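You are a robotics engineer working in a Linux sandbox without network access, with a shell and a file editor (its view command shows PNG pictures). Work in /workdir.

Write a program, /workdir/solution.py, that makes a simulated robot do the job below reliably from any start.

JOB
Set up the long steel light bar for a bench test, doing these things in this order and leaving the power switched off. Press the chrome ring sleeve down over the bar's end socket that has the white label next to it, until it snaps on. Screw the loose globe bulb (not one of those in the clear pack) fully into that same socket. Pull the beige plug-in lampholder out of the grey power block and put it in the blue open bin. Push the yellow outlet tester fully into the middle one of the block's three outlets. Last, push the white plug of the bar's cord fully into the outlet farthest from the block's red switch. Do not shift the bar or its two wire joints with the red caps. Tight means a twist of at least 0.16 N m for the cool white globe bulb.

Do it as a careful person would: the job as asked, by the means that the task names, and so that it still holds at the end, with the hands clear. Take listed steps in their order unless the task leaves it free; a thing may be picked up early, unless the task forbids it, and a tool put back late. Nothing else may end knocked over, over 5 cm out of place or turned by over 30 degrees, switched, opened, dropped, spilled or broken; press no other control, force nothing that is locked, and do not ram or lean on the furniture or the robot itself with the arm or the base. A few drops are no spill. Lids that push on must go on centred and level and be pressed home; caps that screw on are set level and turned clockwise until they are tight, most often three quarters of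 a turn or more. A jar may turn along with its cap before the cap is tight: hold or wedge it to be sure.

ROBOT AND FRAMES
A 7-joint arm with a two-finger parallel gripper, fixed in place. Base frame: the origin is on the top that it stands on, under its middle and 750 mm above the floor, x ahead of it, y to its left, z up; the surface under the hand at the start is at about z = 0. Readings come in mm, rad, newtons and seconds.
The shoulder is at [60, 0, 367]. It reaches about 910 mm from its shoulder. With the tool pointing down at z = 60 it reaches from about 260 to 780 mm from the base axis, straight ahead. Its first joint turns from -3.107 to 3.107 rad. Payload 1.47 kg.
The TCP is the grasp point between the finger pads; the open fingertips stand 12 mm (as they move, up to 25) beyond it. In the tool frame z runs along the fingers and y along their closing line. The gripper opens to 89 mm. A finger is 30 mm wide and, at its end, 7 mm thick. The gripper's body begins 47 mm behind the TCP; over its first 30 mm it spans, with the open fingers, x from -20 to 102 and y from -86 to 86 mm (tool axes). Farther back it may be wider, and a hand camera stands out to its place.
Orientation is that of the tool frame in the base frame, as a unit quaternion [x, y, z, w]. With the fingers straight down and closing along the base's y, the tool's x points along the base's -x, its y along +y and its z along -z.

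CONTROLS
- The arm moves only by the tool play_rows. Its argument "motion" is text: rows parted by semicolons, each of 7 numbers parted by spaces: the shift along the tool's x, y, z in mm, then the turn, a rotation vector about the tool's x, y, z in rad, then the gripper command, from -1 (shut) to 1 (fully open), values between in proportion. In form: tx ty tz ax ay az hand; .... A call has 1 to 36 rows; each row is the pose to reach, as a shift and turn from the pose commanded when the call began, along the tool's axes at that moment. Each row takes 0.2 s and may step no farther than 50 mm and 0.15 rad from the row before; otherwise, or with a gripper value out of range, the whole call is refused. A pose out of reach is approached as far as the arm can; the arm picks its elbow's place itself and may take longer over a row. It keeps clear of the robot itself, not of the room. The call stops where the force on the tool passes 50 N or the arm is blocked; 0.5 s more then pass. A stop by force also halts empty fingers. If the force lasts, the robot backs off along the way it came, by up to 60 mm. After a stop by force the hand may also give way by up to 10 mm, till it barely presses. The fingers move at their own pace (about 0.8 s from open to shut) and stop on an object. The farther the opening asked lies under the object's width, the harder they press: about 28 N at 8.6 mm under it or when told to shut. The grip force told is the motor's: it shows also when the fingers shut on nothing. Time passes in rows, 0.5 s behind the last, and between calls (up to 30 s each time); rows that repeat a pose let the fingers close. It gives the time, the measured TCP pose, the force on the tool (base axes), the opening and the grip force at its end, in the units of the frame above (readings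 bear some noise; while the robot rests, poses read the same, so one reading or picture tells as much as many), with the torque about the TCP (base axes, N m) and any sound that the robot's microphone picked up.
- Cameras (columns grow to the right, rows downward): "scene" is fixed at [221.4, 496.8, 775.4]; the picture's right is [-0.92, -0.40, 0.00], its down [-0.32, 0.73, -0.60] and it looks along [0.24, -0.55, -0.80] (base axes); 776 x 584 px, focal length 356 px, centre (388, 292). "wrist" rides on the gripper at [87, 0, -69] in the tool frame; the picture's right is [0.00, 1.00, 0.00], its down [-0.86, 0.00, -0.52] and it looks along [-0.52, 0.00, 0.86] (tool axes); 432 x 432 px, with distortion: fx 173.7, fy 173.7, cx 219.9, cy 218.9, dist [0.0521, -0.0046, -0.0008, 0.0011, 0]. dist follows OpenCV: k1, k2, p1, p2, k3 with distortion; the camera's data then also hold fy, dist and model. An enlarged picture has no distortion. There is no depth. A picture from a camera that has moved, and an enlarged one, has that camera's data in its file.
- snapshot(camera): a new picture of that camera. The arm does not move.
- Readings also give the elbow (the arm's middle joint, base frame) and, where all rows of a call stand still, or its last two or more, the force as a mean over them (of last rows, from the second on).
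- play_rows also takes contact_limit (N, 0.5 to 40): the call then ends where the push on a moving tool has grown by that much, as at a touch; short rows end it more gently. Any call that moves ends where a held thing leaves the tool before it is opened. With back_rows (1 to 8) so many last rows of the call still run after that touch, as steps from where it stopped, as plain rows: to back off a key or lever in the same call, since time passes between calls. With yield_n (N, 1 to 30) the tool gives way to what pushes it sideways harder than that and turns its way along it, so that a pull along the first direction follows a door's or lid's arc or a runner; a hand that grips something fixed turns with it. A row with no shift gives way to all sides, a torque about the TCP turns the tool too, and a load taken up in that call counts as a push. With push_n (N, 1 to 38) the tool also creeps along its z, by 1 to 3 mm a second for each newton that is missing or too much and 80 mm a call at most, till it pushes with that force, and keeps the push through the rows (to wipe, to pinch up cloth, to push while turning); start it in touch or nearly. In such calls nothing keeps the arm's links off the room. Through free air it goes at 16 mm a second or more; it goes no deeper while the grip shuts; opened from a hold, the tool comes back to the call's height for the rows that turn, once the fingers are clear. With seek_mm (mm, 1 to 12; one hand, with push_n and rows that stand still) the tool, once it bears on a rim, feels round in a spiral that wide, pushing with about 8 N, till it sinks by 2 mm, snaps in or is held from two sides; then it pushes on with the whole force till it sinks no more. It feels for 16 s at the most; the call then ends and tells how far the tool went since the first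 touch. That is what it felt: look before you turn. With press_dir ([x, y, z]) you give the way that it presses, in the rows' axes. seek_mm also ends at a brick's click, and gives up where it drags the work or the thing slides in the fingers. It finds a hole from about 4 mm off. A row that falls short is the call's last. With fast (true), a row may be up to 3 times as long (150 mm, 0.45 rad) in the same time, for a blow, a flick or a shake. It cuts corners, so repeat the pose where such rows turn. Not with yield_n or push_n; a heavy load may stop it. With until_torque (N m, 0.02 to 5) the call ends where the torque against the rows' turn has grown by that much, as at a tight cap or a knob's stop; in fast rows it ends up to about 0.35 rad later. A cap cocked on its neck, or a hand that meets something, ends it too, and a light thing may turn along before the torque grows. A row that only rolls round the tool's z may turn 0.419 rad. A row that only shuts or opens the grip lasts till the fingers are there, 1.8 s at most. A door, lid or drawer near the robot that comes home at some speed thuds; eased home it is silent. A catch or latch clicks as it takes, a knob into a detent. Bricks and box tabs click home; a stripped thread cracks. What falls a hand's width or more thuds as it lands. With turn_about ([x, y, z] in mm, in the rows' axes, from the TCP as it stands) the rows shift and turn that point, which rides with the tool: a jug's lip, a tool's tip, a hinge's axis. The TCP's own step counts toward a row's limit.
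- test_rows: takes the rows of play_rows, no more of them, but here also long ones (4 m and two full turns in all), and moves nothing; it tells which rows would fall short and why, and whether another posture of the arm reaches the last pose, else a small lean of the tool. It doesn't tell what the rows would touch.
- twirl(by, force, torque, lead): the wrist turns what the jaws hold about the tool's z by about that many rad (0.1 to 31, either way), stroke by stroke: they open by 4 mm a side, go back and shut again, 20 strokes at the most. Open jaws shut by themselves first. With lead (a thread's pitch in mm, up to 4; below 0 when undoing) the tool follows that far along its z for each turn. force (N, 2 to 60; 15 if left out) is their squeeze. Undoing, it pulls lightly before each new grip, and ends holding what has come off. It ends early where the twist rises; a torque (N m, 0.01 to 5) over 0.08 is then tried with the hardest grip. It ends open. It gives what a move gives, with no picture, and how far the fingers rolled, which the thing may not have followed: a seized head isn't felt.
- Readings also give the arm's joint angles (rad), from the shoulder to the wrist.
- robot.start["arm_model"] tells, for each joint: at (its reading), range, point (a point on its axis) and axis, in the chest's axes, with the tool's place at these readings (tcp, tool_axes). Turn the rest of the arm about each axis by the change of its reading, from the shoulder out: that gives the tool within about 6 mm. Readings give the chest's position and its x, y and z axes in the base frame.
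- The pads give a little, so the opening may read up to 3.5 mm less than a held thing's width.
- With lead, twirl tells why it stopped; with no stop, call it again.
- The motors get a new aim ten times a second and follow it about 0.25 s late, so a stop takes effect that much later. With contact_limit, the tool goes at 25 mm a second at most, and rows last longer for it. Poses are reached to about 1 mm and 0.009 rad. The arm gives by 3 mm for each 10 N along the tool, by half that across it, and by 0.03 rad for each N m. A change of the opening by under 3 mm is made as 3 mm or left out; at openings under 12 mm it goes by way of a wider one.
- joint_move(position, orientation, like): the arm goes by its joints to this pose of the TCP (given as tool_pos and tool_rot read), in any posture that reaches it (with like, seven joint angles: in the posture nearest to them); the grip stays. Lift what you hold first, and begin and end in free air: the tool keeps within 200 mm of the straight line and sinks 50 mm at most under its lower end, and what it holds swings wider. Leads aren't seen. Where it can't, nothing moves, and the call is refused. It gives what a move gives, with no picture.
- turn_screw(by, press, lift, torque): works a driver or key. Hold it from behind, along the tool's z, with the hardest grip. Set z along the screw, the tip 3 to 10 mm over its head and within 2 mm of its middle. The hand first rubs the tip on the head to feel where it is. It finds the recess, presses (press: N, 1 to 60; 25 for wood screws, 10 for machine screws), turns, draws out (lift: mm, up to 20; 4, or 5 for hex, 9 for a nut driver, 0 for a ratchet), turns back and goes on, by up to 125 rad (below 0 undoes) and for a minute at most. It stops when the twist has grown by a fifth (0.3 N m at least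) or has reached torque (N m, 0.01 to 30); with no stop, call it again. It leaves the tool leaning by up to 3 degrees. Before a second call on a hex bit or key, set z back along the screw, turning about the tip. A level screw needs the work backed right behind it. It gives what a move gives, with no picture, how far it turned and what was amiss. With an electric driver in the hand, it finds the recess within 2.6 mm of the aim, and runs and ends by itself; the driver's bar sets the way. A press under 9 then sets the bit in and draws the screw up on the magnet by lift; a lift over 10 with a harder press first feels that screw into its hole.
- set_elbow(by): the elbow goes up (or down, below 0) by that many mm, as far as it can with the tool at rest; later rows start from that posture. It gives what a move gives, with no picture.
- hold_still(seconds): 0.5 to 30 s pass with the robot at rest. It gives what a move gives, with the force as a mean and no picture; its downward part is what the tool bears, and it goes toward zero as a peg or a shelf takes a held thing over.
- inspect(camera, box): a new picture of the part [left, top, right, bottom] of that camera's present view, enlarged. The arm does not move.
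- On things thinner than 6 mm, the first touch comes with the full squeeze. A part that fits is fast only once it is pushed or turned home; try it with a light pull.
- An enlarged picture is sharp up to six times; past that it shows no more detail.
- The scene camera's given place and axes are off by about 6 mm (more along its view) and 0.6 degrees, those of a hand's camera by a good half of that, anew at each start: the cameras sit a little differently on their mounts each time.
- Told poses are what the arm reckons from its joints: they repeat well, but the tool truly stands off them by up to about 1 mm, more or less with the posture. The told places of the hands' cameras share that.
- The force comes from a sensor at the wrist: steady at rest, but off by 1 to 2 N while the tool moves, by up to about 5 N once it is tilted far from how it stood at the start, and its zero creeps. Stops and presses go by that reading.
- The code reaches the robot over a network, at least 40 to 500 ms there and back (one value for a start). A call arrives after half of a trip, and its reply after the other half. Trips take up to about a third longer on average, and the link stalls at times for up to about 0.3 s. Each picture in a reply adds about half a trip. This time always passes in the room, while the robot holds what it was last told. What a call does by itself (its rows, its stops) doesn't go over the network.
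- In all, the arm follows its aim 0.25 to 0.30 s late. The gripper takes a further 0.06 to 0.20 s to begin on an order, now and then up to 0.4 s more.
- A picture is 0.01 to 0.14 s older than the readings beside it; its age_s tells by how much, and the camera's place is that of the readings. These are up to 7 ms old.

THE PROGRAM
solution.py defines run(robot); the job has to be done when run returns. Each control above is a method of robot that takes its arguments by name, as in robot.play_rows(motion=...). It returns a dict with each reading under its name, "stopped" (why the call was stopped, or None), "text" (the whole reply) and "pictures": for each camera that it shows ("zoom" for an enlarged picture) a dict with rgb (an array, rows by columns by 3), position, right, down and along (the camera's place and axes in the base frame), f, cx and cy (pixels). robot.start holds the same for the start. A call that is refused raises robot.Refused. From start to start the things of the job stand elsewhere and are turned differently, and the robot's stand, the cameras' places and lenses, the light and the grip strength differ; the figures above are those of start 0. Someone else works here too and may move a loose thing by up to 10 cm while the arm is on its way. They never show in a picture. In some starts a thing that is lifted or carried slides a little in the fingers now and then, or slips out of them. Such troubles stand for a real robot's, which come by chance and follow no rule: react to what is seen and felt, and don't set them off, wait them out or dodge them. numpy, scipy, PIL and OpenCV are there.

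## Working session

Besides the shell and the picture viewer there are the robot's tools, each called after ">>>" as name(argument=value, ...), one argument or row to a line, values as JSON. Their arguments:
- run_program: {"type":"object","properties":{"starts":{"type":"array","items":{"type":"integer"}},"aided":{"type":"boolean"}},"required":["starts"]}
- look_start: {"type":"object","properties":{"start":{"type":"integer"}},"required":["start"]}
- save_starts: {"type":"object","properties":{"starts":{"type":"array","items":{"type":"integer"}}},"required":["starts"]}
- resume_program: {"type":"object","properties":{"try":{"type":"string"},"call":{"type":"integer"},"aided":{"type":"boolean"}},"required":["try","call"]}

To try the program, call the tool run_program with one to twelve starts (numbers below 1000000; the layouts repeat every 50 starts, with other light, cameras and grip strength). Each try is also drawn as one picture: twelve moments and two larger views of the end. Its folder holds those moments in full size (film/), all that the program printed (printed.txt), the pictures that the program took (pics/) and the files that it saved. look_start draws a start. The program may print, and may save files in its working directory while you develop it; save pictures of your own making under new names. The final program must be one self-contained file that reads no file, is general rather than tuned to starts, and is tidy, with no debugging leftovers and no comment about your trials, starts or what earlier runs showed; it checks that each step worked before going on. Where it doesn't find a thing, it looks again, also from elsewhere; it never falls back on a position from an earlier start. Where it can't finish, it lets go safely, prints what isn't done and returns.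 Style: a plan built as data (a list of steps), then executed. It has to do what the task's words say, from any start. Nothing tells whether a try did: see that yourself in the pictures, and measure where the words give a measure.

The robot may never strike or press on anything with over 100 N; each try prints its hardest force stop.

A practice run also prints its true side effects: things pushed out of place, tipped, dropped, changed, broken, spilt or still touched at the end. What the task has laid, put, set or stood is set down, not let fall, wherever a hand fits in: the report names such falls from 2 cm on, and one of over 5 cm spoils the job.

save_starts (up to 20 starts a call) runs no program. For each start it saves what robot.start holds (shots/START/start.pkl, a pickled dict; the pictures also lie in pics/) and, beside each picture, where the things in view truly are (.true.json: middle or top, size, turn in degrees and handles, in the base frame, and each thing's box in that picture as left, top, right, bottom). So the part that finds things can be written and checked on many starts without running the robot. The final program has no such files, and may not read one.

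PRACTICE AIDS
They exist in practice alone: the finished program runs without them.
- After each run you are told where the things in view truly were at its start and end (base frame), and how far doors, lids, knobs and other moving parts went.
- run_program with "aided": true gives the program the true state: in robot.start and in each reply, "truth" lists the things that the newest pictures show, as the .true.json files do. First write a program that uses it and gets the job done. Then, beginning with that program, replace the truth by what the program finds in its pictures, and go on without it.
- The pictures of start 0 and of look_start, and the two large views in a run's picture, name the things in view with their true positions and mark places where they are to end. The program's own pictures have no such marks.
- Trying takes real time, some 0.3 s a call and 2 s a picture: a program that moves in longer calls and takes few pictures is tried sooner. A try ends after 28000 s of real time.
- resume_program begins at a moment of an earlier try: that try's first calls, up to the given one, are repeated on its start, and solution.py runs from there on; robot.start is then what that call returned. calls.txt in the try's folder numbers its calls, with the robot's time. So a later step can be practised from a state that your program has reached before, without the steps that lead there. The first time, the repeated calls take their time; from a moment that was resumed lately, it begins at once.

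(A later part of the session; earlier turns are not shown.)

```bash
cd /workdir && cat src/3_eye.py src/4_things.py
```

```text
# ---------------------------------------------------------------- outlines
# A part of an outline takes camera places (n, 3) in the thing's frame and gives
# edge points (n, m, 3), the edges' directions there and which of them count.

def drawn(points, directions):
    def part(eyes):
        shape = (len(eyes), len(points), 3)
        return np.broadcast_to(points, shape), np.broadcast_to(directions, shape), np.ones(shape[:2], bool)
    return part


def segment(a, b, count):
    points = np.linspace(a, b, 2 * count + 1)[1::2]
    return drawn(points, np.tile(unit(np.subtract(b, a)), (count, 1)))


def ring(centre, radius, count):
    outward = np.array([level(angle) for angle in np.arange(count) * 360 / count])
    return drawn(centre + radius * outward, np.cross(UP, outward))


def rectangle(centre, half_x, half_y, count, corner=0.0):
    """The four sides of a level rectangle, short of its rounded corners."""
    x, y = half_x - corner, half_y - corner
    return [segment(np.add(centre, a), np.add(centre, b), count) for side in (1, -1) for a, b in (
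        ((side * half_x, -y, 0), (side * half_x, y, 0)), ((-x, side * half_y, 0), (x, side * half_y, 0)))]


def ball(radius, count):
    angles = (np.arange(count) * 2 * np.pi / count)[:, None]

    def part(eyes):
        distance = np.maximum(norm(eyes, axis=1), 1.1 * radius)[:, None, None]
        toward = eyes[:, None] / distance
        u = unit(np.cross(toward, [0.1, 1, 0]))
        outward = u * np.cos(angles) + np.cross(toward, u) * np.sin(angles)
        near = radius / distance
        points = radius * (near * toward + np.sqrt(1 - near ** 2) * outward)
        return points, np.cross(toward, outward), np.ones(points.shape[:2], bool)
    return part


def brick(low, high, rounding, spacing):
    """The silhouette of a box with rounded edges; a rod is a box that is all rounding."""
    low, high = np.add(low, rounding), np.subtract(high, rounding)
    points, directions, faces = [], [], []
    for axis in np.nonzero(high - low > 1)[0]:
        others = np.eye(3)[[axis - 1, axis - 2]]
        for signs in grid((1, -1), (1, -1)):
            normals = others * signs[:, None]
            count = max(1, round((high - low)[axis] / spacing))
            for place in np.linspace(low[axis], high[axis], 2 * count + 1)[1::2]:
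                point = np.where(normals.sum(axis=0) > 0, high, low)
                point[axis] = place
                points.append(point), directions.append(np.eye(3)[axis]), faces.append(normals)
    points, directions, faces = np.array(points), np.array(directions), np.array(faces)

    def part(eyes):
        sight = eyes[:, None] - points
        outward = unit(np.cross(sight, directions))
        outward *= np.sign((outward * faces.sum(axis=1)).sum(axis=2, keepdims=True))
        grazed = (sight * faces[:, 0]).sum(axis=2) * (sight * faces[:, 1]).sum(axis=2) < 0
        return points + rounding * outward, np.broadcast_to(directions, sight.shape), grazed
    return part


class Outline:
    """The edges that a thing shows. `core` is a box inside it that hides what lies behind."""

    def __init__(self, parts, size, core=None, tinted=False):
        self.parts, self.size, self.core, self.tinted = parts, size, core, tinted

    def seen_from(self, eyes):
        points, directions, shown = (np.concatenate(arrays, axis=1)
                                     for arrays in zip(*(part(eyes) for part in self.parts)))
        if self.core is not None:
            sight = eyes[:, None] - points + 1e-6
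            a, b = ((np.array(corner) - points) / sight for corner in self.core)
            shown = shown & (np.maximum(np.minimum(a, b).max(axis=2), 0) > np.maximum(a, b).min(axis=2))
        return points, directions, shown


# ---------------------------------------------------------------- pictures

class View:
    """A picture with its camera; `mount` corrects the camera's told place on the tool."""

    def __init__(self, picture, tool, width, mount):
        self.rgb, self.tool, self.width = picture["rgb"], tool, width
        axes = np.column_stack([picture["right"], picture["down"], picture["along"]])
        self.told = tool.inverse() @ Pose(picture["position"], axes)
        self.focal = np.array([picture["f"], picture.get("fy", picture["f"])])
        self.centre = np.array([picture["cx"], picture["cy"]]) - 0.5
        self.distortion = np.array(picture.get("dist", np.zeros(5)), float)
        self.set_mount(mount)
        self.clear = self.clear_of_hand()
        self.fields = {}

    def set_mount(self, mount):
        self.camera = self.tool @ mount @ self.told

    def project(self, points):
        """Pixel places of points; those behind the camera land far outside."""
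        local = self.camera.local(points)
        depth = np.maximum(local[..., 2], 1e-3)
        x, y = np.clip(local[..., 0] / depth, -2, 2), np.clip(local[..., 1] / depth, -2, 2)
        k1, k2, p1, p2, _ = self.distortion
        r = x * x + y * y
        gain = 1 + k1 * r + k2 * r * r
        return self.centre + self.focal * np.stack([x * gain + 2 * p1 * x * y + p2 * (r + 2 * x * x),
                                                    y * gain + 2 * p2 * x * y + p1 * (r + 2 * y * y)], axis=-1)

    def clear_of_hand(self):
        """1 where the picture shows the room, 0 where the gripper is in the way."""
        clear = np.ones(self.rgb.shape[:2], np.float32)
        half, tip = self.width / 2, tip_length(self.width)
        pieces = [grid((-30, 28), (-62, 62), (-70, -46))]
        for side in 1, -1:
            pieces.append(grid((-16, 16), side * (half + np.array([-1, 13])), (tip + 1.5, tip - 40)))
            pieces.append(np.vstack([grid((-17, 17), side * (half + np.array([2, 26])), (tip - 32, tip - 55)),
                                     grid((-17, 17), side * np.array([20, half + 45]), (-60,))]))
        for piece in pieces:
            cv2.fillConvexPoly(clear, cv2.convexHull(self.project(self.tool(piece)).astype(np.int32)), 0)
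        return clear

    def logs(self, blur):
        return cv2.GaussianBlur(np.log(self.rgb.astype(np.float32) + 14), (0, 0), blur)

    def edges(self, tinted, spread):
        """How clearly an edge runs through each pixel, as a vector at twice the edge's angle."""
        if (tinted, spread) not in self.fields:
            if spread:
                field = cv2.GaussianBlur(self.edges(tinted, 0), (0, 0), spread) * np.hypot(1, spread / 1.5)
                field[..., 2] = self.clear
            else:
                blur = 0.8 if self.distortion.any() else 1.3
                logs = self.logs(blur)
                if tinted:
                    logs = logs - 0.85 * logs.mean(axis=2, keepdims=True)
                dy, dx = np.gradient(logs, axis=(0, 1))
                xx, yy, xy = (dx * dx).sum(axis=2), (dy * dy).sum(axis=2), (dx * dy).sum(axis=2)
                scale = cv2.dilate(xx + yy, np.ones((5, 5))) + 5 * np.median(xx + yy) + 1e-6
                field = np.dstack([(yy - xx) / scale, -2 * xy / scale, np.ones_like(xx)]) * self.clear[..., None]
            self.fields[tinted, spread] = field.astype(np.float32)
        return self.fields[tinted, spread]

    def agreement(self, outline, places, rotations, slack):
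        """For each trial pose: the edge strength along the outline, its length in view and in all."""
        eyes = np.einsum("nji,nj->ni", rotations, self.camera.p - places)
        points, directions, shown = outline.seen_from(eyes)
        turned = rotations.transpose(0, 2, 1)
        points = points @ turned + places[:, None]
        pixels = self.project(points)
        dx, dy = np.moveaxis(unit(self.project(points + 0.1 * directions @ turned) - pixels), 2, 0)
        spread = slack * self.focal[0] / np.median(norm(eyes, axis=1))
        field = self.edges(outline.tinted, 0 if spread < 0.6 else 2 ** (round(2 * np.log2(spread)) / 2))
        field = cv2.remap(field, pixels.astype(np.float32), None, cv2.INTER_LINEAR)
        weight = shown * field[..., 2]
        strength = field[..., 0] * (dx * dx - dy * dy) + field[..., 1] * 2 * dx * dy
        return (strength * weight).sum(axis=1), weight.sum(axis=1), shown.sum(axis=1)

    def from_above(self, image, centre, span, pitch):
        """An image of this view laid out on a level square round centre, and each cell's place."""
        steps = np.arange(-span, span + pitch, pitch)
        places = centre + np.dstack(np.meshgrid(steps, steps, [0.0], indexing="ij"))
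        return cv2.remap(image, self.project(places).astype(np.float32), None, cv2.INTER_LINEAR), places

    def coloured(self, colour):
        """1 where the picture has a colour."""
        logs = self.logs(0.7)
        tints = np.dstack([logs[..., 0] - logs[..., 1], logs[..., 1] - logs[..., 2]])
        tints -= np.clip(np.median(tints, axis=(0, 1)), -0.1, 0.1)
        return np.all((tints > colour.low) & (tints < colour.high), axis=2) * self.clear

    def shows(self, colour, points):
        """Whether most of these points have a colour."""
        near = cv2.dilate(self.coloured(colour), np.ones((3, 3)))
        return cv2.remap(near, self.project(points[None]).astype(np.float32), None, cv2.INTER_LINEAR).mean() > 0.6

    def patches(self, colour, centre, span):
        """The middles of the patches of a colour at centre's height, largest first."""
        pitch = span / 200
        cells, places = self.from_above(self.coloured(colour), centre, span, pitch)
        labels, count = ndimage.label(ndimage.binary_dilation(cells > 0.5, iterations=int(colour.gap / pitch) + 1))
        labels[cells <= 0.5] = 0
        areas = np.bincount(labels.ravel(), minlength=count + 1)[1:] * pitch ** 2
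        return [places[labels == i + 1].mean(axis=0) for i in np.argsort(-areas) if colour.least < areas[i] < colour.most]


Match = namedtuple("Match", "pose score")


def scores_of(outline, views, places, rotations, slack):
    scores = []
    for first in range(0, len(places), 2000):
        batch = slice(first, first + 2000)
        strength, seen, whole = np.sum([view.agreement(outline, places[batch], rotations[batch], slack)
                                        for view in views], axis=0)
        scores.append(strength / np.maximum(seen, 0.6 * whole / len(views) + 1e-6))
    return np.concatenate(scores)


def fit(outline, views, guess, reach, step, finest=0.1, axes=np.eye(3), keep=4, pivot=np.zeros(3)):
    """The poses near a guess at which an outline lies best on the pictures' edges, best first.

    reach gives how far to search along and about the three axes, which meet in the thing's
    point `pivot`. The search starts with trials `step` apart and narrows down on the `keep` best.
    """
    scale = np.repeat([1, np.radians(1) * outline.size], 3)
    reach = np.array(reach, float) * scale
    free = reach > 0
    trials = grid(*(np.arange(-np.ceil(r / step), np.ceil(r / step) + 1) * step for r in reach))
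    around = grid(*((-1, 0, 1) if f else (0,) for f in free))

    def rated(trials):
        rotations = Rotation.from_rotvec(trials[:, 3:] @ axes.T / outline.size).as_matrix() @ guess.R
        places = guess(pivot) + trials[:, :3] @ axes.T - rotations @ pivot
        return scores_of(outline, views, places, rotations, max(0.55 * step, 0.2)), places, rotations

    scores, leaders = rated(trials)[0], []
    while len(leaders) < keep and scores.max() > -np.inf:
        leaders.append(trials[scores.argmax()])
        scores[np.abs(trials - leaders[-1]).max(axis=1) < 2.5 * step] = -np.inf
    leaders = np.array(leaders)
    while step > finest:
        step /= 2
        for _ in range(6):
            trials = leaders[:, None] + step * around
            best = rated(trials.reshape(-1, 6))[0].reshape(len(leaders), -1).argmax(axis=1)
            leaders = trials[np.arange(len(leaders)), best]
            if not around[best].any():
                break
    scores, places, rotations = rated(leaders)
    return [Match(Pose(places[i], rotations[i]), scores[i]) for i in np.argsort(-scores)]


def best_of(matches):
    return max(matches, key=lambda match: match.score, default=Match(None, 0.0))


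class Eye:
    """The hand camera."""

    def __init__(self, arm):
        self.arm, self.mount = arm, Pose()
        self.lens = self.view_of(arm.robot.start, "wrist")

    def view_of(self, reply, name):
        return View(reply["pictures"][name], self.arm.pose, self.arm.width, self.mount)

    def wide(self):
        return self.view_of(self.arm.robot.snapshot(camera="wrist"), "wrist")

    def zoom(self, point, radius):
        """An enlarged picture of what lies within radius of a point."""
        self.lens.tool = self.arm.pose
        self.lens.set_mount(self.mount)
        size = self.lens.rgb.shape[0]
        middle = self.lens.project(point)
        half = np.clip(self.lens.focal[0] * radius / max(self.lens.camera.local(point)[2], 1), 36, size / 2)
        u, v = np.clip(middle, half, size - half)
        box = [int(u - half), int(v - half), int(u + half), int(v + half)]
        return self.view_of(self.arm.robot.inspect(camera="wrist", box=box), "zoom")

    def pose_to_see(self, point, distance, azimuth, slant=0.0):
        """The tool pose from which the camera looks at a point, slanted from azimuth's side."""
        told = self.lens.told
        inward = np.degrees(np.arctan2(-told.R[0, 2], told.R[2, 2]))
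        R = pointing_down(azimuth, inward - slant)
        return Pose(point - R @ told([0, 0, distance]), R)


def calibrate(outline, views, poses, height):
    """The camera's mount, and the place of a flat thing at this height, that make all views agree.

    poses tells where the thing seems to be in each view.
    """
    marks = outline.seen_from(1000 * UP[None])[0][0]
    seen = [view.project(pose(marks)) for view, pose in zip(views, poses)]
    pivot = Pose(views[0].told.p)

    def unpack(x):
        mount = pivot @ Pose(x[:3], Rotation.from_rotvec(x[3:6], degrees=True).as_matrix()) @ pivot.inverse()
        return mount, standing(*x[6:])

    def misses(x):
        mount, pose = unpack(x)
        out = [x[:3] / 4, x[3:6] / 0.5, [(x[8] - height) / 0.5]]
        for view, pixels in zip(views, seen):
            view.set_mount(mount)
            millimetres = norm(view.camera.p - pose.p) / view.focal[0]
            out.append((view.project(pose(marks)) - pixels).ravel() * millimetres / np.sqrt(len(marks)) / 0.15)
        return np.concatenate(out)

    return unpack(optimize.least_squares(misses, np.r_[np.zeros(6), poses[0].p, poses[0].yaw]).x)


# ---------------------------------------------------------------- the things
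# Block: origin on the middle outlet's face, y away from the red switch, earth holes toward -x.
# Bar: origin in the rim of the labelled socket, y along the bar, the label toward -x.
# Tester and plug: x along the prongs, which lie side by side along y; the earth pin is toward z.
# Sleeve and lampholder: origin in the upper rim. Bulb: in the globe's middle. Bin: in its rim.

BLOCK_TOP = 40.0
OUTLET_PITCH = 50.0
SWITCH = np.array([0.0, -147.0, 0.0])
RIM_HEIGHT = 41.5

# Bounds of log(red / green) and log(green / blue), of a patch's area, and the gap that it bridges.
Colour = namedtuple("Colour", "low high least most gap")
RED = Colour((0.45, -0.3), (3, 0.4), 100, 1500, 0)
YELLOW = Colour((0.02, 0.3), (0.55, 3), 150, 5000, 6)
BLUE = Colour((-3, -3), (-0.05, -0.2), 4000, 50000, 4)
BRASS = Colour((0.0, 0.13), (0.4, 3), 3, 300, 7)

# rests: the ways it can lie on the table; radius: its size; least: the score that proves it is there;
# bulk: the corners and rounding of a box that holds it; marks: points of it that have its colour.
Thing = namedtuple("Thing", "name outline rests colour radius least bulk marks", defaults=[np.zeros((1, 3))])


def outlet(y):
    return [*rectangle((0, y, 0), 18, 18, 4, corner=6), ring((-11.5, y, 0), 2.4, 8),
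            *(part for side in (1, -1) for part in rectangle((0, y + side * 6.35, 0), 3.75, 1.1, 2))]


def blades(root, tip, z, half, spacing):
    return [brick((root, y - half, z - 3.2), (tip, y + half, z + 3.2), 0.3, spacing) for y in (-6.35, 6.35)]


def lying(roll, height):
    return Pose(height * UP, turn([1, 0, 0], roll))


OUTLETS = Outline([*outlet(0), *outlet(OUTLET_PITCH)], 50)
BLOCK_FROM_SWITCH = Outline([*rectangle(-SWITCH, 18, 18, 3, corner=5),
                             *rectangle(-SWITCH + (0, OUTLET_PITCH, 0), 18, 18, 3, corner=5),
                             *rectangle(-SWITCH + (0, -85, 0), 31, 164, 8, corner=4)], 200)
SOCKET = Outline([ring((0, 0, 0), 17.3, 20), ring((0, 0, 0), 14.5, 32)], 17)
BAR = Outline([ring((0, 0, 0), 14.5, 14), ring((0, 145, 0), 15, 8),
               *rectangle((-28.3, 39.5, 2 - RIM_HEIGHT), 14.2, 25, 6),
               segment((-50, -23.5, 2 - RIM_HEIGHT), (50, -23.5, 2 - RIM_HEIGHT), 6),
               *(segment((x, -23, -30), (x, 130, -30), 6) for x in (-53, 53))], 90)

SLEEVE = Thing("sleeve", Outline([ring((0, 0, 0), 24.2, 40), ring((0, 0, -21), 24, 14)], 25),
               [Pose(22 * UP)], None, 30, 0.3, ((-24, -24, -22), (24, 24, 0), 0))
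BULB = Thing("bulb", Outline([ball(38, 48)], 38), [Pose(61.5 * UP)], None, 45, 0.3, ((0, 0, -30), (0, 0, 0), 38))
LAMPHOLDER = Thing("lampholder", Outline([ring((0, 0, 0), 17.3, 24), ring((0, 0, 0), 14, 24)], 17),
                   [Pose(81 * UP)], None, 25, 0.25, ((-18, -18, -57), (18, 18, 0), 0))
BIN = Thing("bin", Outline([brick((-52, -80, -75), (52, 80, 0), 3, 12)], 90, tinted=True),
            [Pose(75 * UP)], BLUE, 110, 0.25, ((-53, -83, -75), (53, 83, 0), 0))

LABEL_UP, LABEL_DOWN = lying(0, 13.5), lying(180, 13.5)
ON_ONE_SIDE, ON_OTHER_SIDE = lying(90, 15.5), lying(-90, 15.5)
ON_ITS_END = Pose(36 * UP, turn([0, 1, 0], -90))
TESTER = Thing("tester", Outline(
    [brick((-33, -15.5, -13.5), (17.5, 15.5, 13.5), 2.5, 3), *rectangle((-7.6, 0, 13.5), 18.1, 13, 6),
     *blades(17.5, 33.5, -2.5, 0.75, 3), brick((15.5, -2.05, 6.95), (36, 2.05, 11.05), 2.05, 2)],
    30, core=((-32, -14.5, -12.5), (16.5, 14.5, 12.5)), tinted=True),
    [LABEL_UP, LABEL_DOWN, ON_ITS_END, ON_ONE_SIDE, ON_OTHER_SIDE],
    YELLOW, 45, 0.3, ((-36, -16, -14), (36, 16, 14), 0))
PLUG = Thing("plug", Outline(
    [*blades(9, 24, 0, 0.6, 2), brick((-9.5, -11.7, -7.5), (7, 11.7, 7.5), 2, 4), brick((-25, -7.5, -5), (-11, 7.5, 5), 2, 4),
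     *(segment((x, -y, z), (x, y, z), 6) for x, y, z in ((8.5, 10, 7.5), (6.6, 10, 7.5), (-9.5, 7, 6.5), (-23.5, 6, 3))),
     *(segment((-7, y, 6), (5, y, 6), 4) for y in (-10.2, 10.2))], 22, core=((-9, -10.5, -6), (8.5, 10.5, 6))),
    [lying(0, 8)], BRASS, 35, 0.27, ((-25, -14, -8), (25, 14, 8), 0), grid(range(12, 24, 2), (-6.35, 6.35), [0]))
CORD = Outline([brick((-3, -25, -1), (3, 25, 5), 2.6, 3)], 25)


def search(thing, views, centre, span, allowed):
    """The matches of a thing that rests on the table within span of centre: one for each place, best first."""
    pixel = norm(views[0].camera.p - centre) / views[0].focal[0]
    step = np.clip(2 * pixel, thing.radius / 12, thing.radius / 7)
    matches = []
    for rest in thing.rests:
        middle = Pose(np.r_[centre[:2], rest.p[2]], rest.R)
        if thing.colour is None:
            matches += fit(thing.outline, views, middle, (span, span, 0, 0, 0, 0), step, step / 12, keep=8)
            continue
        seeds = [seed for view in views for seed in view.patches(thing.colour, middle.p, span + thing.radius)]
        near, pivot = 0.35 * thing.radius, thing.marks.mean(axis=0)
        for seed in list(filter(allowed, seeds))[:6]:
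            guess = Pose(seed - rest.R @ pivot, rest.R)
            for match in fit(thing.outline, views, guess, (near, near, 0, 0, 0, 180), step, step / 12, pivot=pivot):
                if not pivot.any() or views[0].shows(thing.colour, match.pose(thing.marks)):
                    matches.append(match)
    matches = sorted((match for match in matches if allowed(match.pose.p)), key=lambda match: -match.score)
    return [match for i, match in enumerate(matches)
            if all(norm(match.pose.p - better.pose.p) > thing.radius for better in matches[:i])]


def search_block(views):
    """The block, sought round every red patch that could be its switch."""
    matches = [match for view in views for seed in view.patches(RED, np.r_[view.camera.p[:2], BLOCK_TOP], 450)
               for match in fit(BLOCK_FROM_SWITCH, [view], Pose(seed), (10, 10, 0, 0, 0, 180), 6, 0.5, keep=2)]
    best = best_of(matches)
    return Match(best.pose and best.pose @ Pose(-SWITCH), best.score)


def search_bar(views, allowed):
    """The bar's labelled end, sought round everything that looks like a socket."""
    matches = []
    for view in views:
        below = Pose(np.r_[view.camera.p[:2], RIM_HEIGHT])
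        for socket in fit(SOCKET, [view], below, (340, 340, 0, 0, 0, 0), 5, 1, keep=10):
            if allowed(socket.pose.p):
                matches += fit(BAR, [view], socket.pose, (3, 3, 0, 0, 0, 180), 4, 0.5, keep=2)
    return best_of(matches)
```

```bash
cd /workdir && cat src/5_bench.py
```

```text
# ---------------------------------------------------------------- looking, taking and laying down

HOVER = 70.0                # how far a thing is lifted to be carried
Hold = namedtuple("Hold", "pose width opening squeeze penalty")     # pose: the tool's, in the thing's frame

# Furniture and clutter as (low corner, high corner, rounding), from the table under the block's origin.
FURNITURE = {
    "wall": ((440, -2000, 0), (900, 2000, 2000), 0),
    "shelf": ((190, -2000, 640), (900, 60, 900), 0),
    "brackets": ((300, -2000, 470), (900, 0, 900), 0),
    "cabinet": ((-400, -1200, 0), (900, -420, 340), 0),
    "mirror": ((335, 205, 0), (900, 1000, 600), 0),
    "lamp": ((142, 801, 400), (142, 1100, 400), 100),
    "dish": ((265, -45, 0), (435, 125, 42), 0),
    "pen": ((85, -90, 0), (105, 80, 19), 0),
    "screwdriver": ((85, -320, 0), (125, -140, 31), 0),
    "block": ((-31, -250, 0), (31, 79, BLOCK_TOP), 0),
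}
LOOKOUTS = [(130, -200), (130, 50), (130, 300), (130, 550), (-130, 570), (-40, 300)]
SPARE_PLACES = [(180, 300), (190, 230), (110, 270), (120, 190), (200, 160), (230, 340), (110, 350), (190, 530)]


def round_holds(height, width, opening, squeeze=0.0, tilts=(0,)):
    """Holds from above for an upright round thing, with the TCP this far over its origin."""
    return [Hold(Pose(height * UP, pointing_down(azimuth, tilt)), width, opening, squeeze, abs(tilt) / 10)
            for tilt in tilts for azimuth in range(0, 360, 20)]


def flat_hold(angle, side, tips, width, opening, roll=0.0, penalty=0.0):
    """A hold across a thing's y, the fingers pointing at an angle from its x toward its z.

    tips is the (x, z) of the fingertips; side puts the camera on one side or the other.
    """
    R = turn([0, 1, 0], -angle)
    pose = Pose((tips[0], 0, tips[1]), axes_from(R[:, 0], side * R[:, 2])).backed(tip_length(width))
    return Hold(Pose(R=turn([1, 0, 0], roll)) @ pose, width, opening, 0.0, penalty)


def taking(grasp):
    """The tool's way to a grasp and up from it."""
    return [grasp.backed(50).raised(60), grasp.backed(50), grasp, grasp.raised(HOVER)]


def leaving(grasp):
    return taking(grasp)[::-1]


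def turned(pose, step=20):
    """A pose in all its turns about the upright."""
    return [Pose(pose.p, turn(UP, yaw) @ pose.R) for yaw in range(0, 360, step)]


def rest_of(thing, pose):
    """Which of its rests a thing is in."""
    return max(thing.rests, key=lambda rest: rest.R[2] @ pose.R[2])


class Bench:
    """The robot at the bench: what it has found there, and how it handles loose things."""

    def __init__(self, robot):
        self.arm = Arm(robot)
        self.eye, self.room = Eye(self.arm), self.arm.room
        self.block = self.floor = self.bar = None
        self.places = {}        # where each loose thing was last seen
        self.load = None        # the thing in the hand,
        self.hold = None        # how it was taken,
        self.held = None        # and its pose in the tool frame

    # Looking

    def go(self, poses):
        """Travels to the best of some (penalty, pose) that the arm finds a way to."""
        self.arm.approach([(cost, [[pose]], pose) for cost, pose in poses], self.arm.width)

    def overlook(self, azimuth):
        """Brings the hand high over the table, at about this azimuth."""
        below = self.arm.kin.shoulder * (1, 1, 0)
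        self.go([(abs(aside) / 15 + out / 60 + lower / 60,
                  Pose(below + (334 + out) * level(azimuth + aside) + (311 - lower) * UP,
                       pointing_down(azimuth + aside, 15)))
                 for aside in (0, 10, -10, 20, -20) for out in (0, 60) for lower in (0, 40, 80, 120)])

    def look_at(self, point, distance, slant=10, swing=0):
        """Brings the camera before a point, slanted from the side that lies `swing` off the far one."""
        if not self.load and self.arm.opening < 50:
            self.arm.grip(60)
        azimuth = azimuth_of(point - self.arm.kin.shoulder) + swing
        self.go([(abs(aside) / 60 + abs(over) / 15 + farther / 30,
                  self.eye.pose_to_see(point, distance + farther, azimuth + aside, slant + over))
                 for aside in range(-150, 181, 30) for over in (0, 10, 20, 30, -15, -30, -45) for farther in (0, 60)])

    def on_bench(self, point):
        x, y, _ = self.floor.local(point)
        return -330 < x < 320 and -420 < y < 720 and self.room.gap_to("stand", point) > 0

    def note(self, thing, pose):
        """Keeps a thing's place, and keeps the arm clear of it."""
        self.places[thing.name] = pose
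        self.room.put(thing.name, pose, *thing.bulk)

    def find(self, thing, near):
        """Where a loose thing lies: sought where it was last seen, or near a point, then everywhere."""
        last = self.places.get(thing.name)
        if last and (pose := self.examine(thing, last.p)):
            return pose
        start = near if last is None else last.p
        lookouts = sorted((self.floor([x, y, 0]) for x, y in LOOKOUTS), key=lambda point: norm(point - start))
        for centre in [start, *lookouts]:
            centre = np.r_[centre[:2], thing.rests[0].p[2]]
            try:
                self.look_at(centre, 300)
            except OutOfReach:
                continue
            views = [self.eye.zoom(centre, 140)] if thing.colour is BRASS else [self.eye.wide()]
            for match in search(thing, views, centre, 280, self.on_bench)[:2]:
                if match.score > 0.6 * thing.least and (pose := self.examine(thing, match.pose.p)):
                    return pose
        raise Trouble(f"the {thing.name} is not to be found")

    def examine(self, thing, point):
        """A close look from above at what may be the thing; gives its pose or None."""
        for _ in range(2):
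            try:
                self.look_at(point, 130 + 1.5 * thing.radius, slant=0)
            except OutOfReach:
                break
            best = best_of(search(thing, [self.eye.zoom(point, thing.radius + 25)], point, 20, self.on_bench))
            if best.score < thing.least:
                break
            if norm((best.pose.p - point)[:2]) < 22:
                self.note(thing, best.pose)
                return best.pose
            point = best.pose.p
        return None

    def track(self, thing, pose):
        """The thing's exact pose if it still lies about there, else None."""
        twist = 0 if thing.colour is None else 8
        view = self.eye.zoom(pose.p, thing.radius + 5)
        best = fit(thing.outline, [view], pose, (4, 4, 0, 0, 0, twist), 1.5, keep=2)[0]
        if best.score < thing.least:
            return None
        self.note(thing, best.pose)
        return best.pose

    def stands_in(self, thing, seat):
        """Whether a thing that was let go or lost over a seat is seen to stand in it."""
        last = self.places.get(thing.name)
        if self.load or last is None or norm((last.p - seat.p)[:2]) > 25:
            return False
        self.look_at(seat.p, 190, slant=30)
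        best = fit(thing.outline, [self.eye.zoom(seat.p, thing.radius + 15)], seat.raised(7), (3, 3, 9, 0, 0, 0), 1.5)[0]
        if best.score > 0.7 * thing.least:
            self.note(thing, best.pose)
        return best.score > 0.7 * thing.least

    # Taking

    def pick(self, thing, holds, then=lambda grasp: []):
        """Goes to a thing at its noted place and shuts the fingers on it, in the best of some holds.

        `then` gives the poses that the tool has to reach after the lift.
        """
        arm, pose = self.arm, self.places[thing.name]
        options = [(hold.penalty, [taking(pose @ hold.pose) + then(pose @ hold.pose)], hold) for hold in holds]
        self.hold = hold = arm.approach(options, holds[0].opening, skip=[thing.name])
        arm.grip(hold.opening)
        for stop in 0, 1:
            arm.line(taking(pose @ hold.pose)[stop])
            pose = self.track(thing, pose)
            if pose is None:
                raise Moved(f"the {thing.name} is no longer where it was")
        way = taking(pose @ hold.pose)
        arm.settle(way[1])
        if arm.line(way[2], stride=8, touch=5) and norm(arm.pose.p - way[2].p) > 3:
            arm.line(way[1])
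            raise Moved(f"the fingers met something on the way to the {thing.name}")
        if abs(arm.grip(hold.squeeze) - hold.width) > 4:
            arm.grip(hold.opening)
            arm.line(way[1])
            raise Moved(f"the fingers did not shut on the {thing.name}")
        self.room.remove(thing.name)
        self.load, self.hold = thing, hold._replace(width=arm.width)
        self.held = hold.pose.inverse().moved((pose.p - (arm.pose @ hold.pose.inverse()).p) @ arm.pose.R * (1, 0, 1))

    def still_held(self):
        """Tells whether the thing is still in the hand; if not, notes where it was lost."""
        if self.load and self.arm.width < self.hold.width - 4:
            below = (self.arm.pose @ self.held).p * (1, 1, 0)
            self.places[self.load.name], self.load = self.load.rests[0].moved(below), None
        return self.load is not None

    def check_hold(self):
        name = self.load.name
        if not self.still_held():
            raise Trouble(f"the {name} slipped out of the fingers")

    def lift(self, height=HOVER):
        self.arm.line(self.arm.pose.raised(height), stride=20)
        self.check_hold()

    def follow_slide(self):
        """Looks at the held thing, and takes into account how it has slid in the fingers."""
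        thing, tool = self.load, self.arm.pose
        view = self.eye.zoom(tool(self.held.p), thing.radius + 5)
        view.clear[:] = 1       # what lies between the fingers is never hidden by them
        upright, across = axes_from(-UP, np.cross(UP, tool.R[:, 1])), 0 if thing.colour is None else 12
        straight, tipped = (fit(thing.outline, [view], tool @ self.held, (across, 1, 12, 0, tip, 0), 1.5,
                                axes=upright, keep=8)[0] for tip in (0, 15))
        best = tipped if tipped.score > 1.15 * straight.score else straight
        if best.score < 0.8 * thing.least:
            raise BadHold(f"the {thing.name} does not sit well in the fingers")
        now = tool.inverse() @ best.pose
        now.p[1] = self.held.p[1]
        if best is tipped or norm(now.p - self.held.p) > 2:
            self.held = now

    # Laying down

    def tool_for(self, pose):
        """The tool's pose that puts the held thing in this pose."""
        return pose @ self.held.inverse()

    def tow(self, way):
        """Takes the held thing along straight lines through some poses of the tool."""
        for pose in way:
            stopped = self.arm.line(pose, stride=15)
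            self.check_hold()
            if stopped:
                raise Trouble(f"the {self.load.name} is caught on something")

    def carry(self, targets, then=lambda pose: [], skip=(), lead=HOVER * UP):
        """Takes the held thing over the best of some (penalty, pose), and gives that pose.

        It stops short of that pose by `lead`. `then` gives further ways of the tool that have
        to be open with the thing there.
        """
        options = [(cost, [[self.tool_for(pose).moved(lead), *leaving(self.tool_for(pose))[1:]], *then(pose)], pose)
                   for cost, pose in targets]
        try:
            return self.arm.approach(options, self.hold.opening, skip)
        finally:
            self.check_hold()

    def line_up(self, pose, height):
        """Holds the thing exactly this far over a pose."""
        self.arm.line(self.tool_for(pose).raised(height + 10), stride=20, touch=4)
        self.check_hold()
        self.follow_slide()
        self.arm.line(self.tool_for(pose).raised(height), stride=10, touch=3)
        self.arm.settle(self.tool_for(pose).raised(height))

    def touch_down(self, pose, force=2.5, beyond=10):
        """Lowers the thing till it bears; gives how far over the pose that is."""
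        tool = self.tool_for(pose)
        self.arm.line(tool.raised(-beyond), stride=2, touch=force)
        self.check_hold()
        return self.arm.pose.p[2] - tool.p[2]

    def slide_over(self, pose):
        """Brings the thing over a pose at its present height."""
        tool = self.tool_for(pose)
        self.arm.settle(Pose(np.r_[tool.p[:2], self.arm.pose.p[2]], tool.R))

    def sink_into(self, seat, play):
        """Lowers the thing onto a round seat, and tries a little aside for as long as it bears on the rim."""
        lowest = np.inf
        for shift in [0, *(size * level(azimuth) for size in (play, 2 * play) for azimuth in range(0, 720, 144))]:
            self.slide_over(seat.moved(shift))
            height = self.touch_down(seat.moved(shift), force=3)
            if height < 5:
                return
            if height < lowest - 3:
                seat, lowest = seat.moved(shift), height
            self.arm.nudge(5 * UP)
        raise BadHold(f"the {self.load.name} keeps catching on the socket's rim")

    def let_go(self):
        """Opens the fingers and draws them back and up; gives the pose that the thing was left in."""
        arm, pose = self.arm, self.arm.pose @ self.held
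        arm.grip(self.hold.opening)
        self.note(self.load, pose)
        self.load = None
        for stop in leaving(arm.pose)[2:]:
            arm.line(stop, stride=25)
        return pose

    def set_down(self, pose):
        """Lowers the held thing to a pose on the table and leaves it there."""
        thing = self.load
        self.arm.line(self.tool_for(pose).raised(20), stride=20, touch=4)
        self.touch_down(pose)
        left = self.let_go()
        self.note(thing, Pose(np.r_[left.p[:2], pose.p[2]], pose.R))

    def spare_poses(self, rest):
        """Poses in a rest on the free part of the table, as (penalty, pose)."""
        places = [self.floor([x, y, 0]) for x, y in SPARE_PLACES]
        free = [place for place in places if self.room.gaps(place[None], skip=["table"])[0] > 55]
        return [(i / 5, pose) for i, place in enumerate(free) for pose in turned(rest.moved(place), 30)]

    def lay(self, rest, next_holds=()):
        """Sets the held thing down on a free place, so that one can take it in the next hold."""
        def retaking(pose):
            return [taking(pose @ hold.pose) for hold in next_holds[:1]]

        self.set_down(self.carry(self.spare_poses(rest), retaking))
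```

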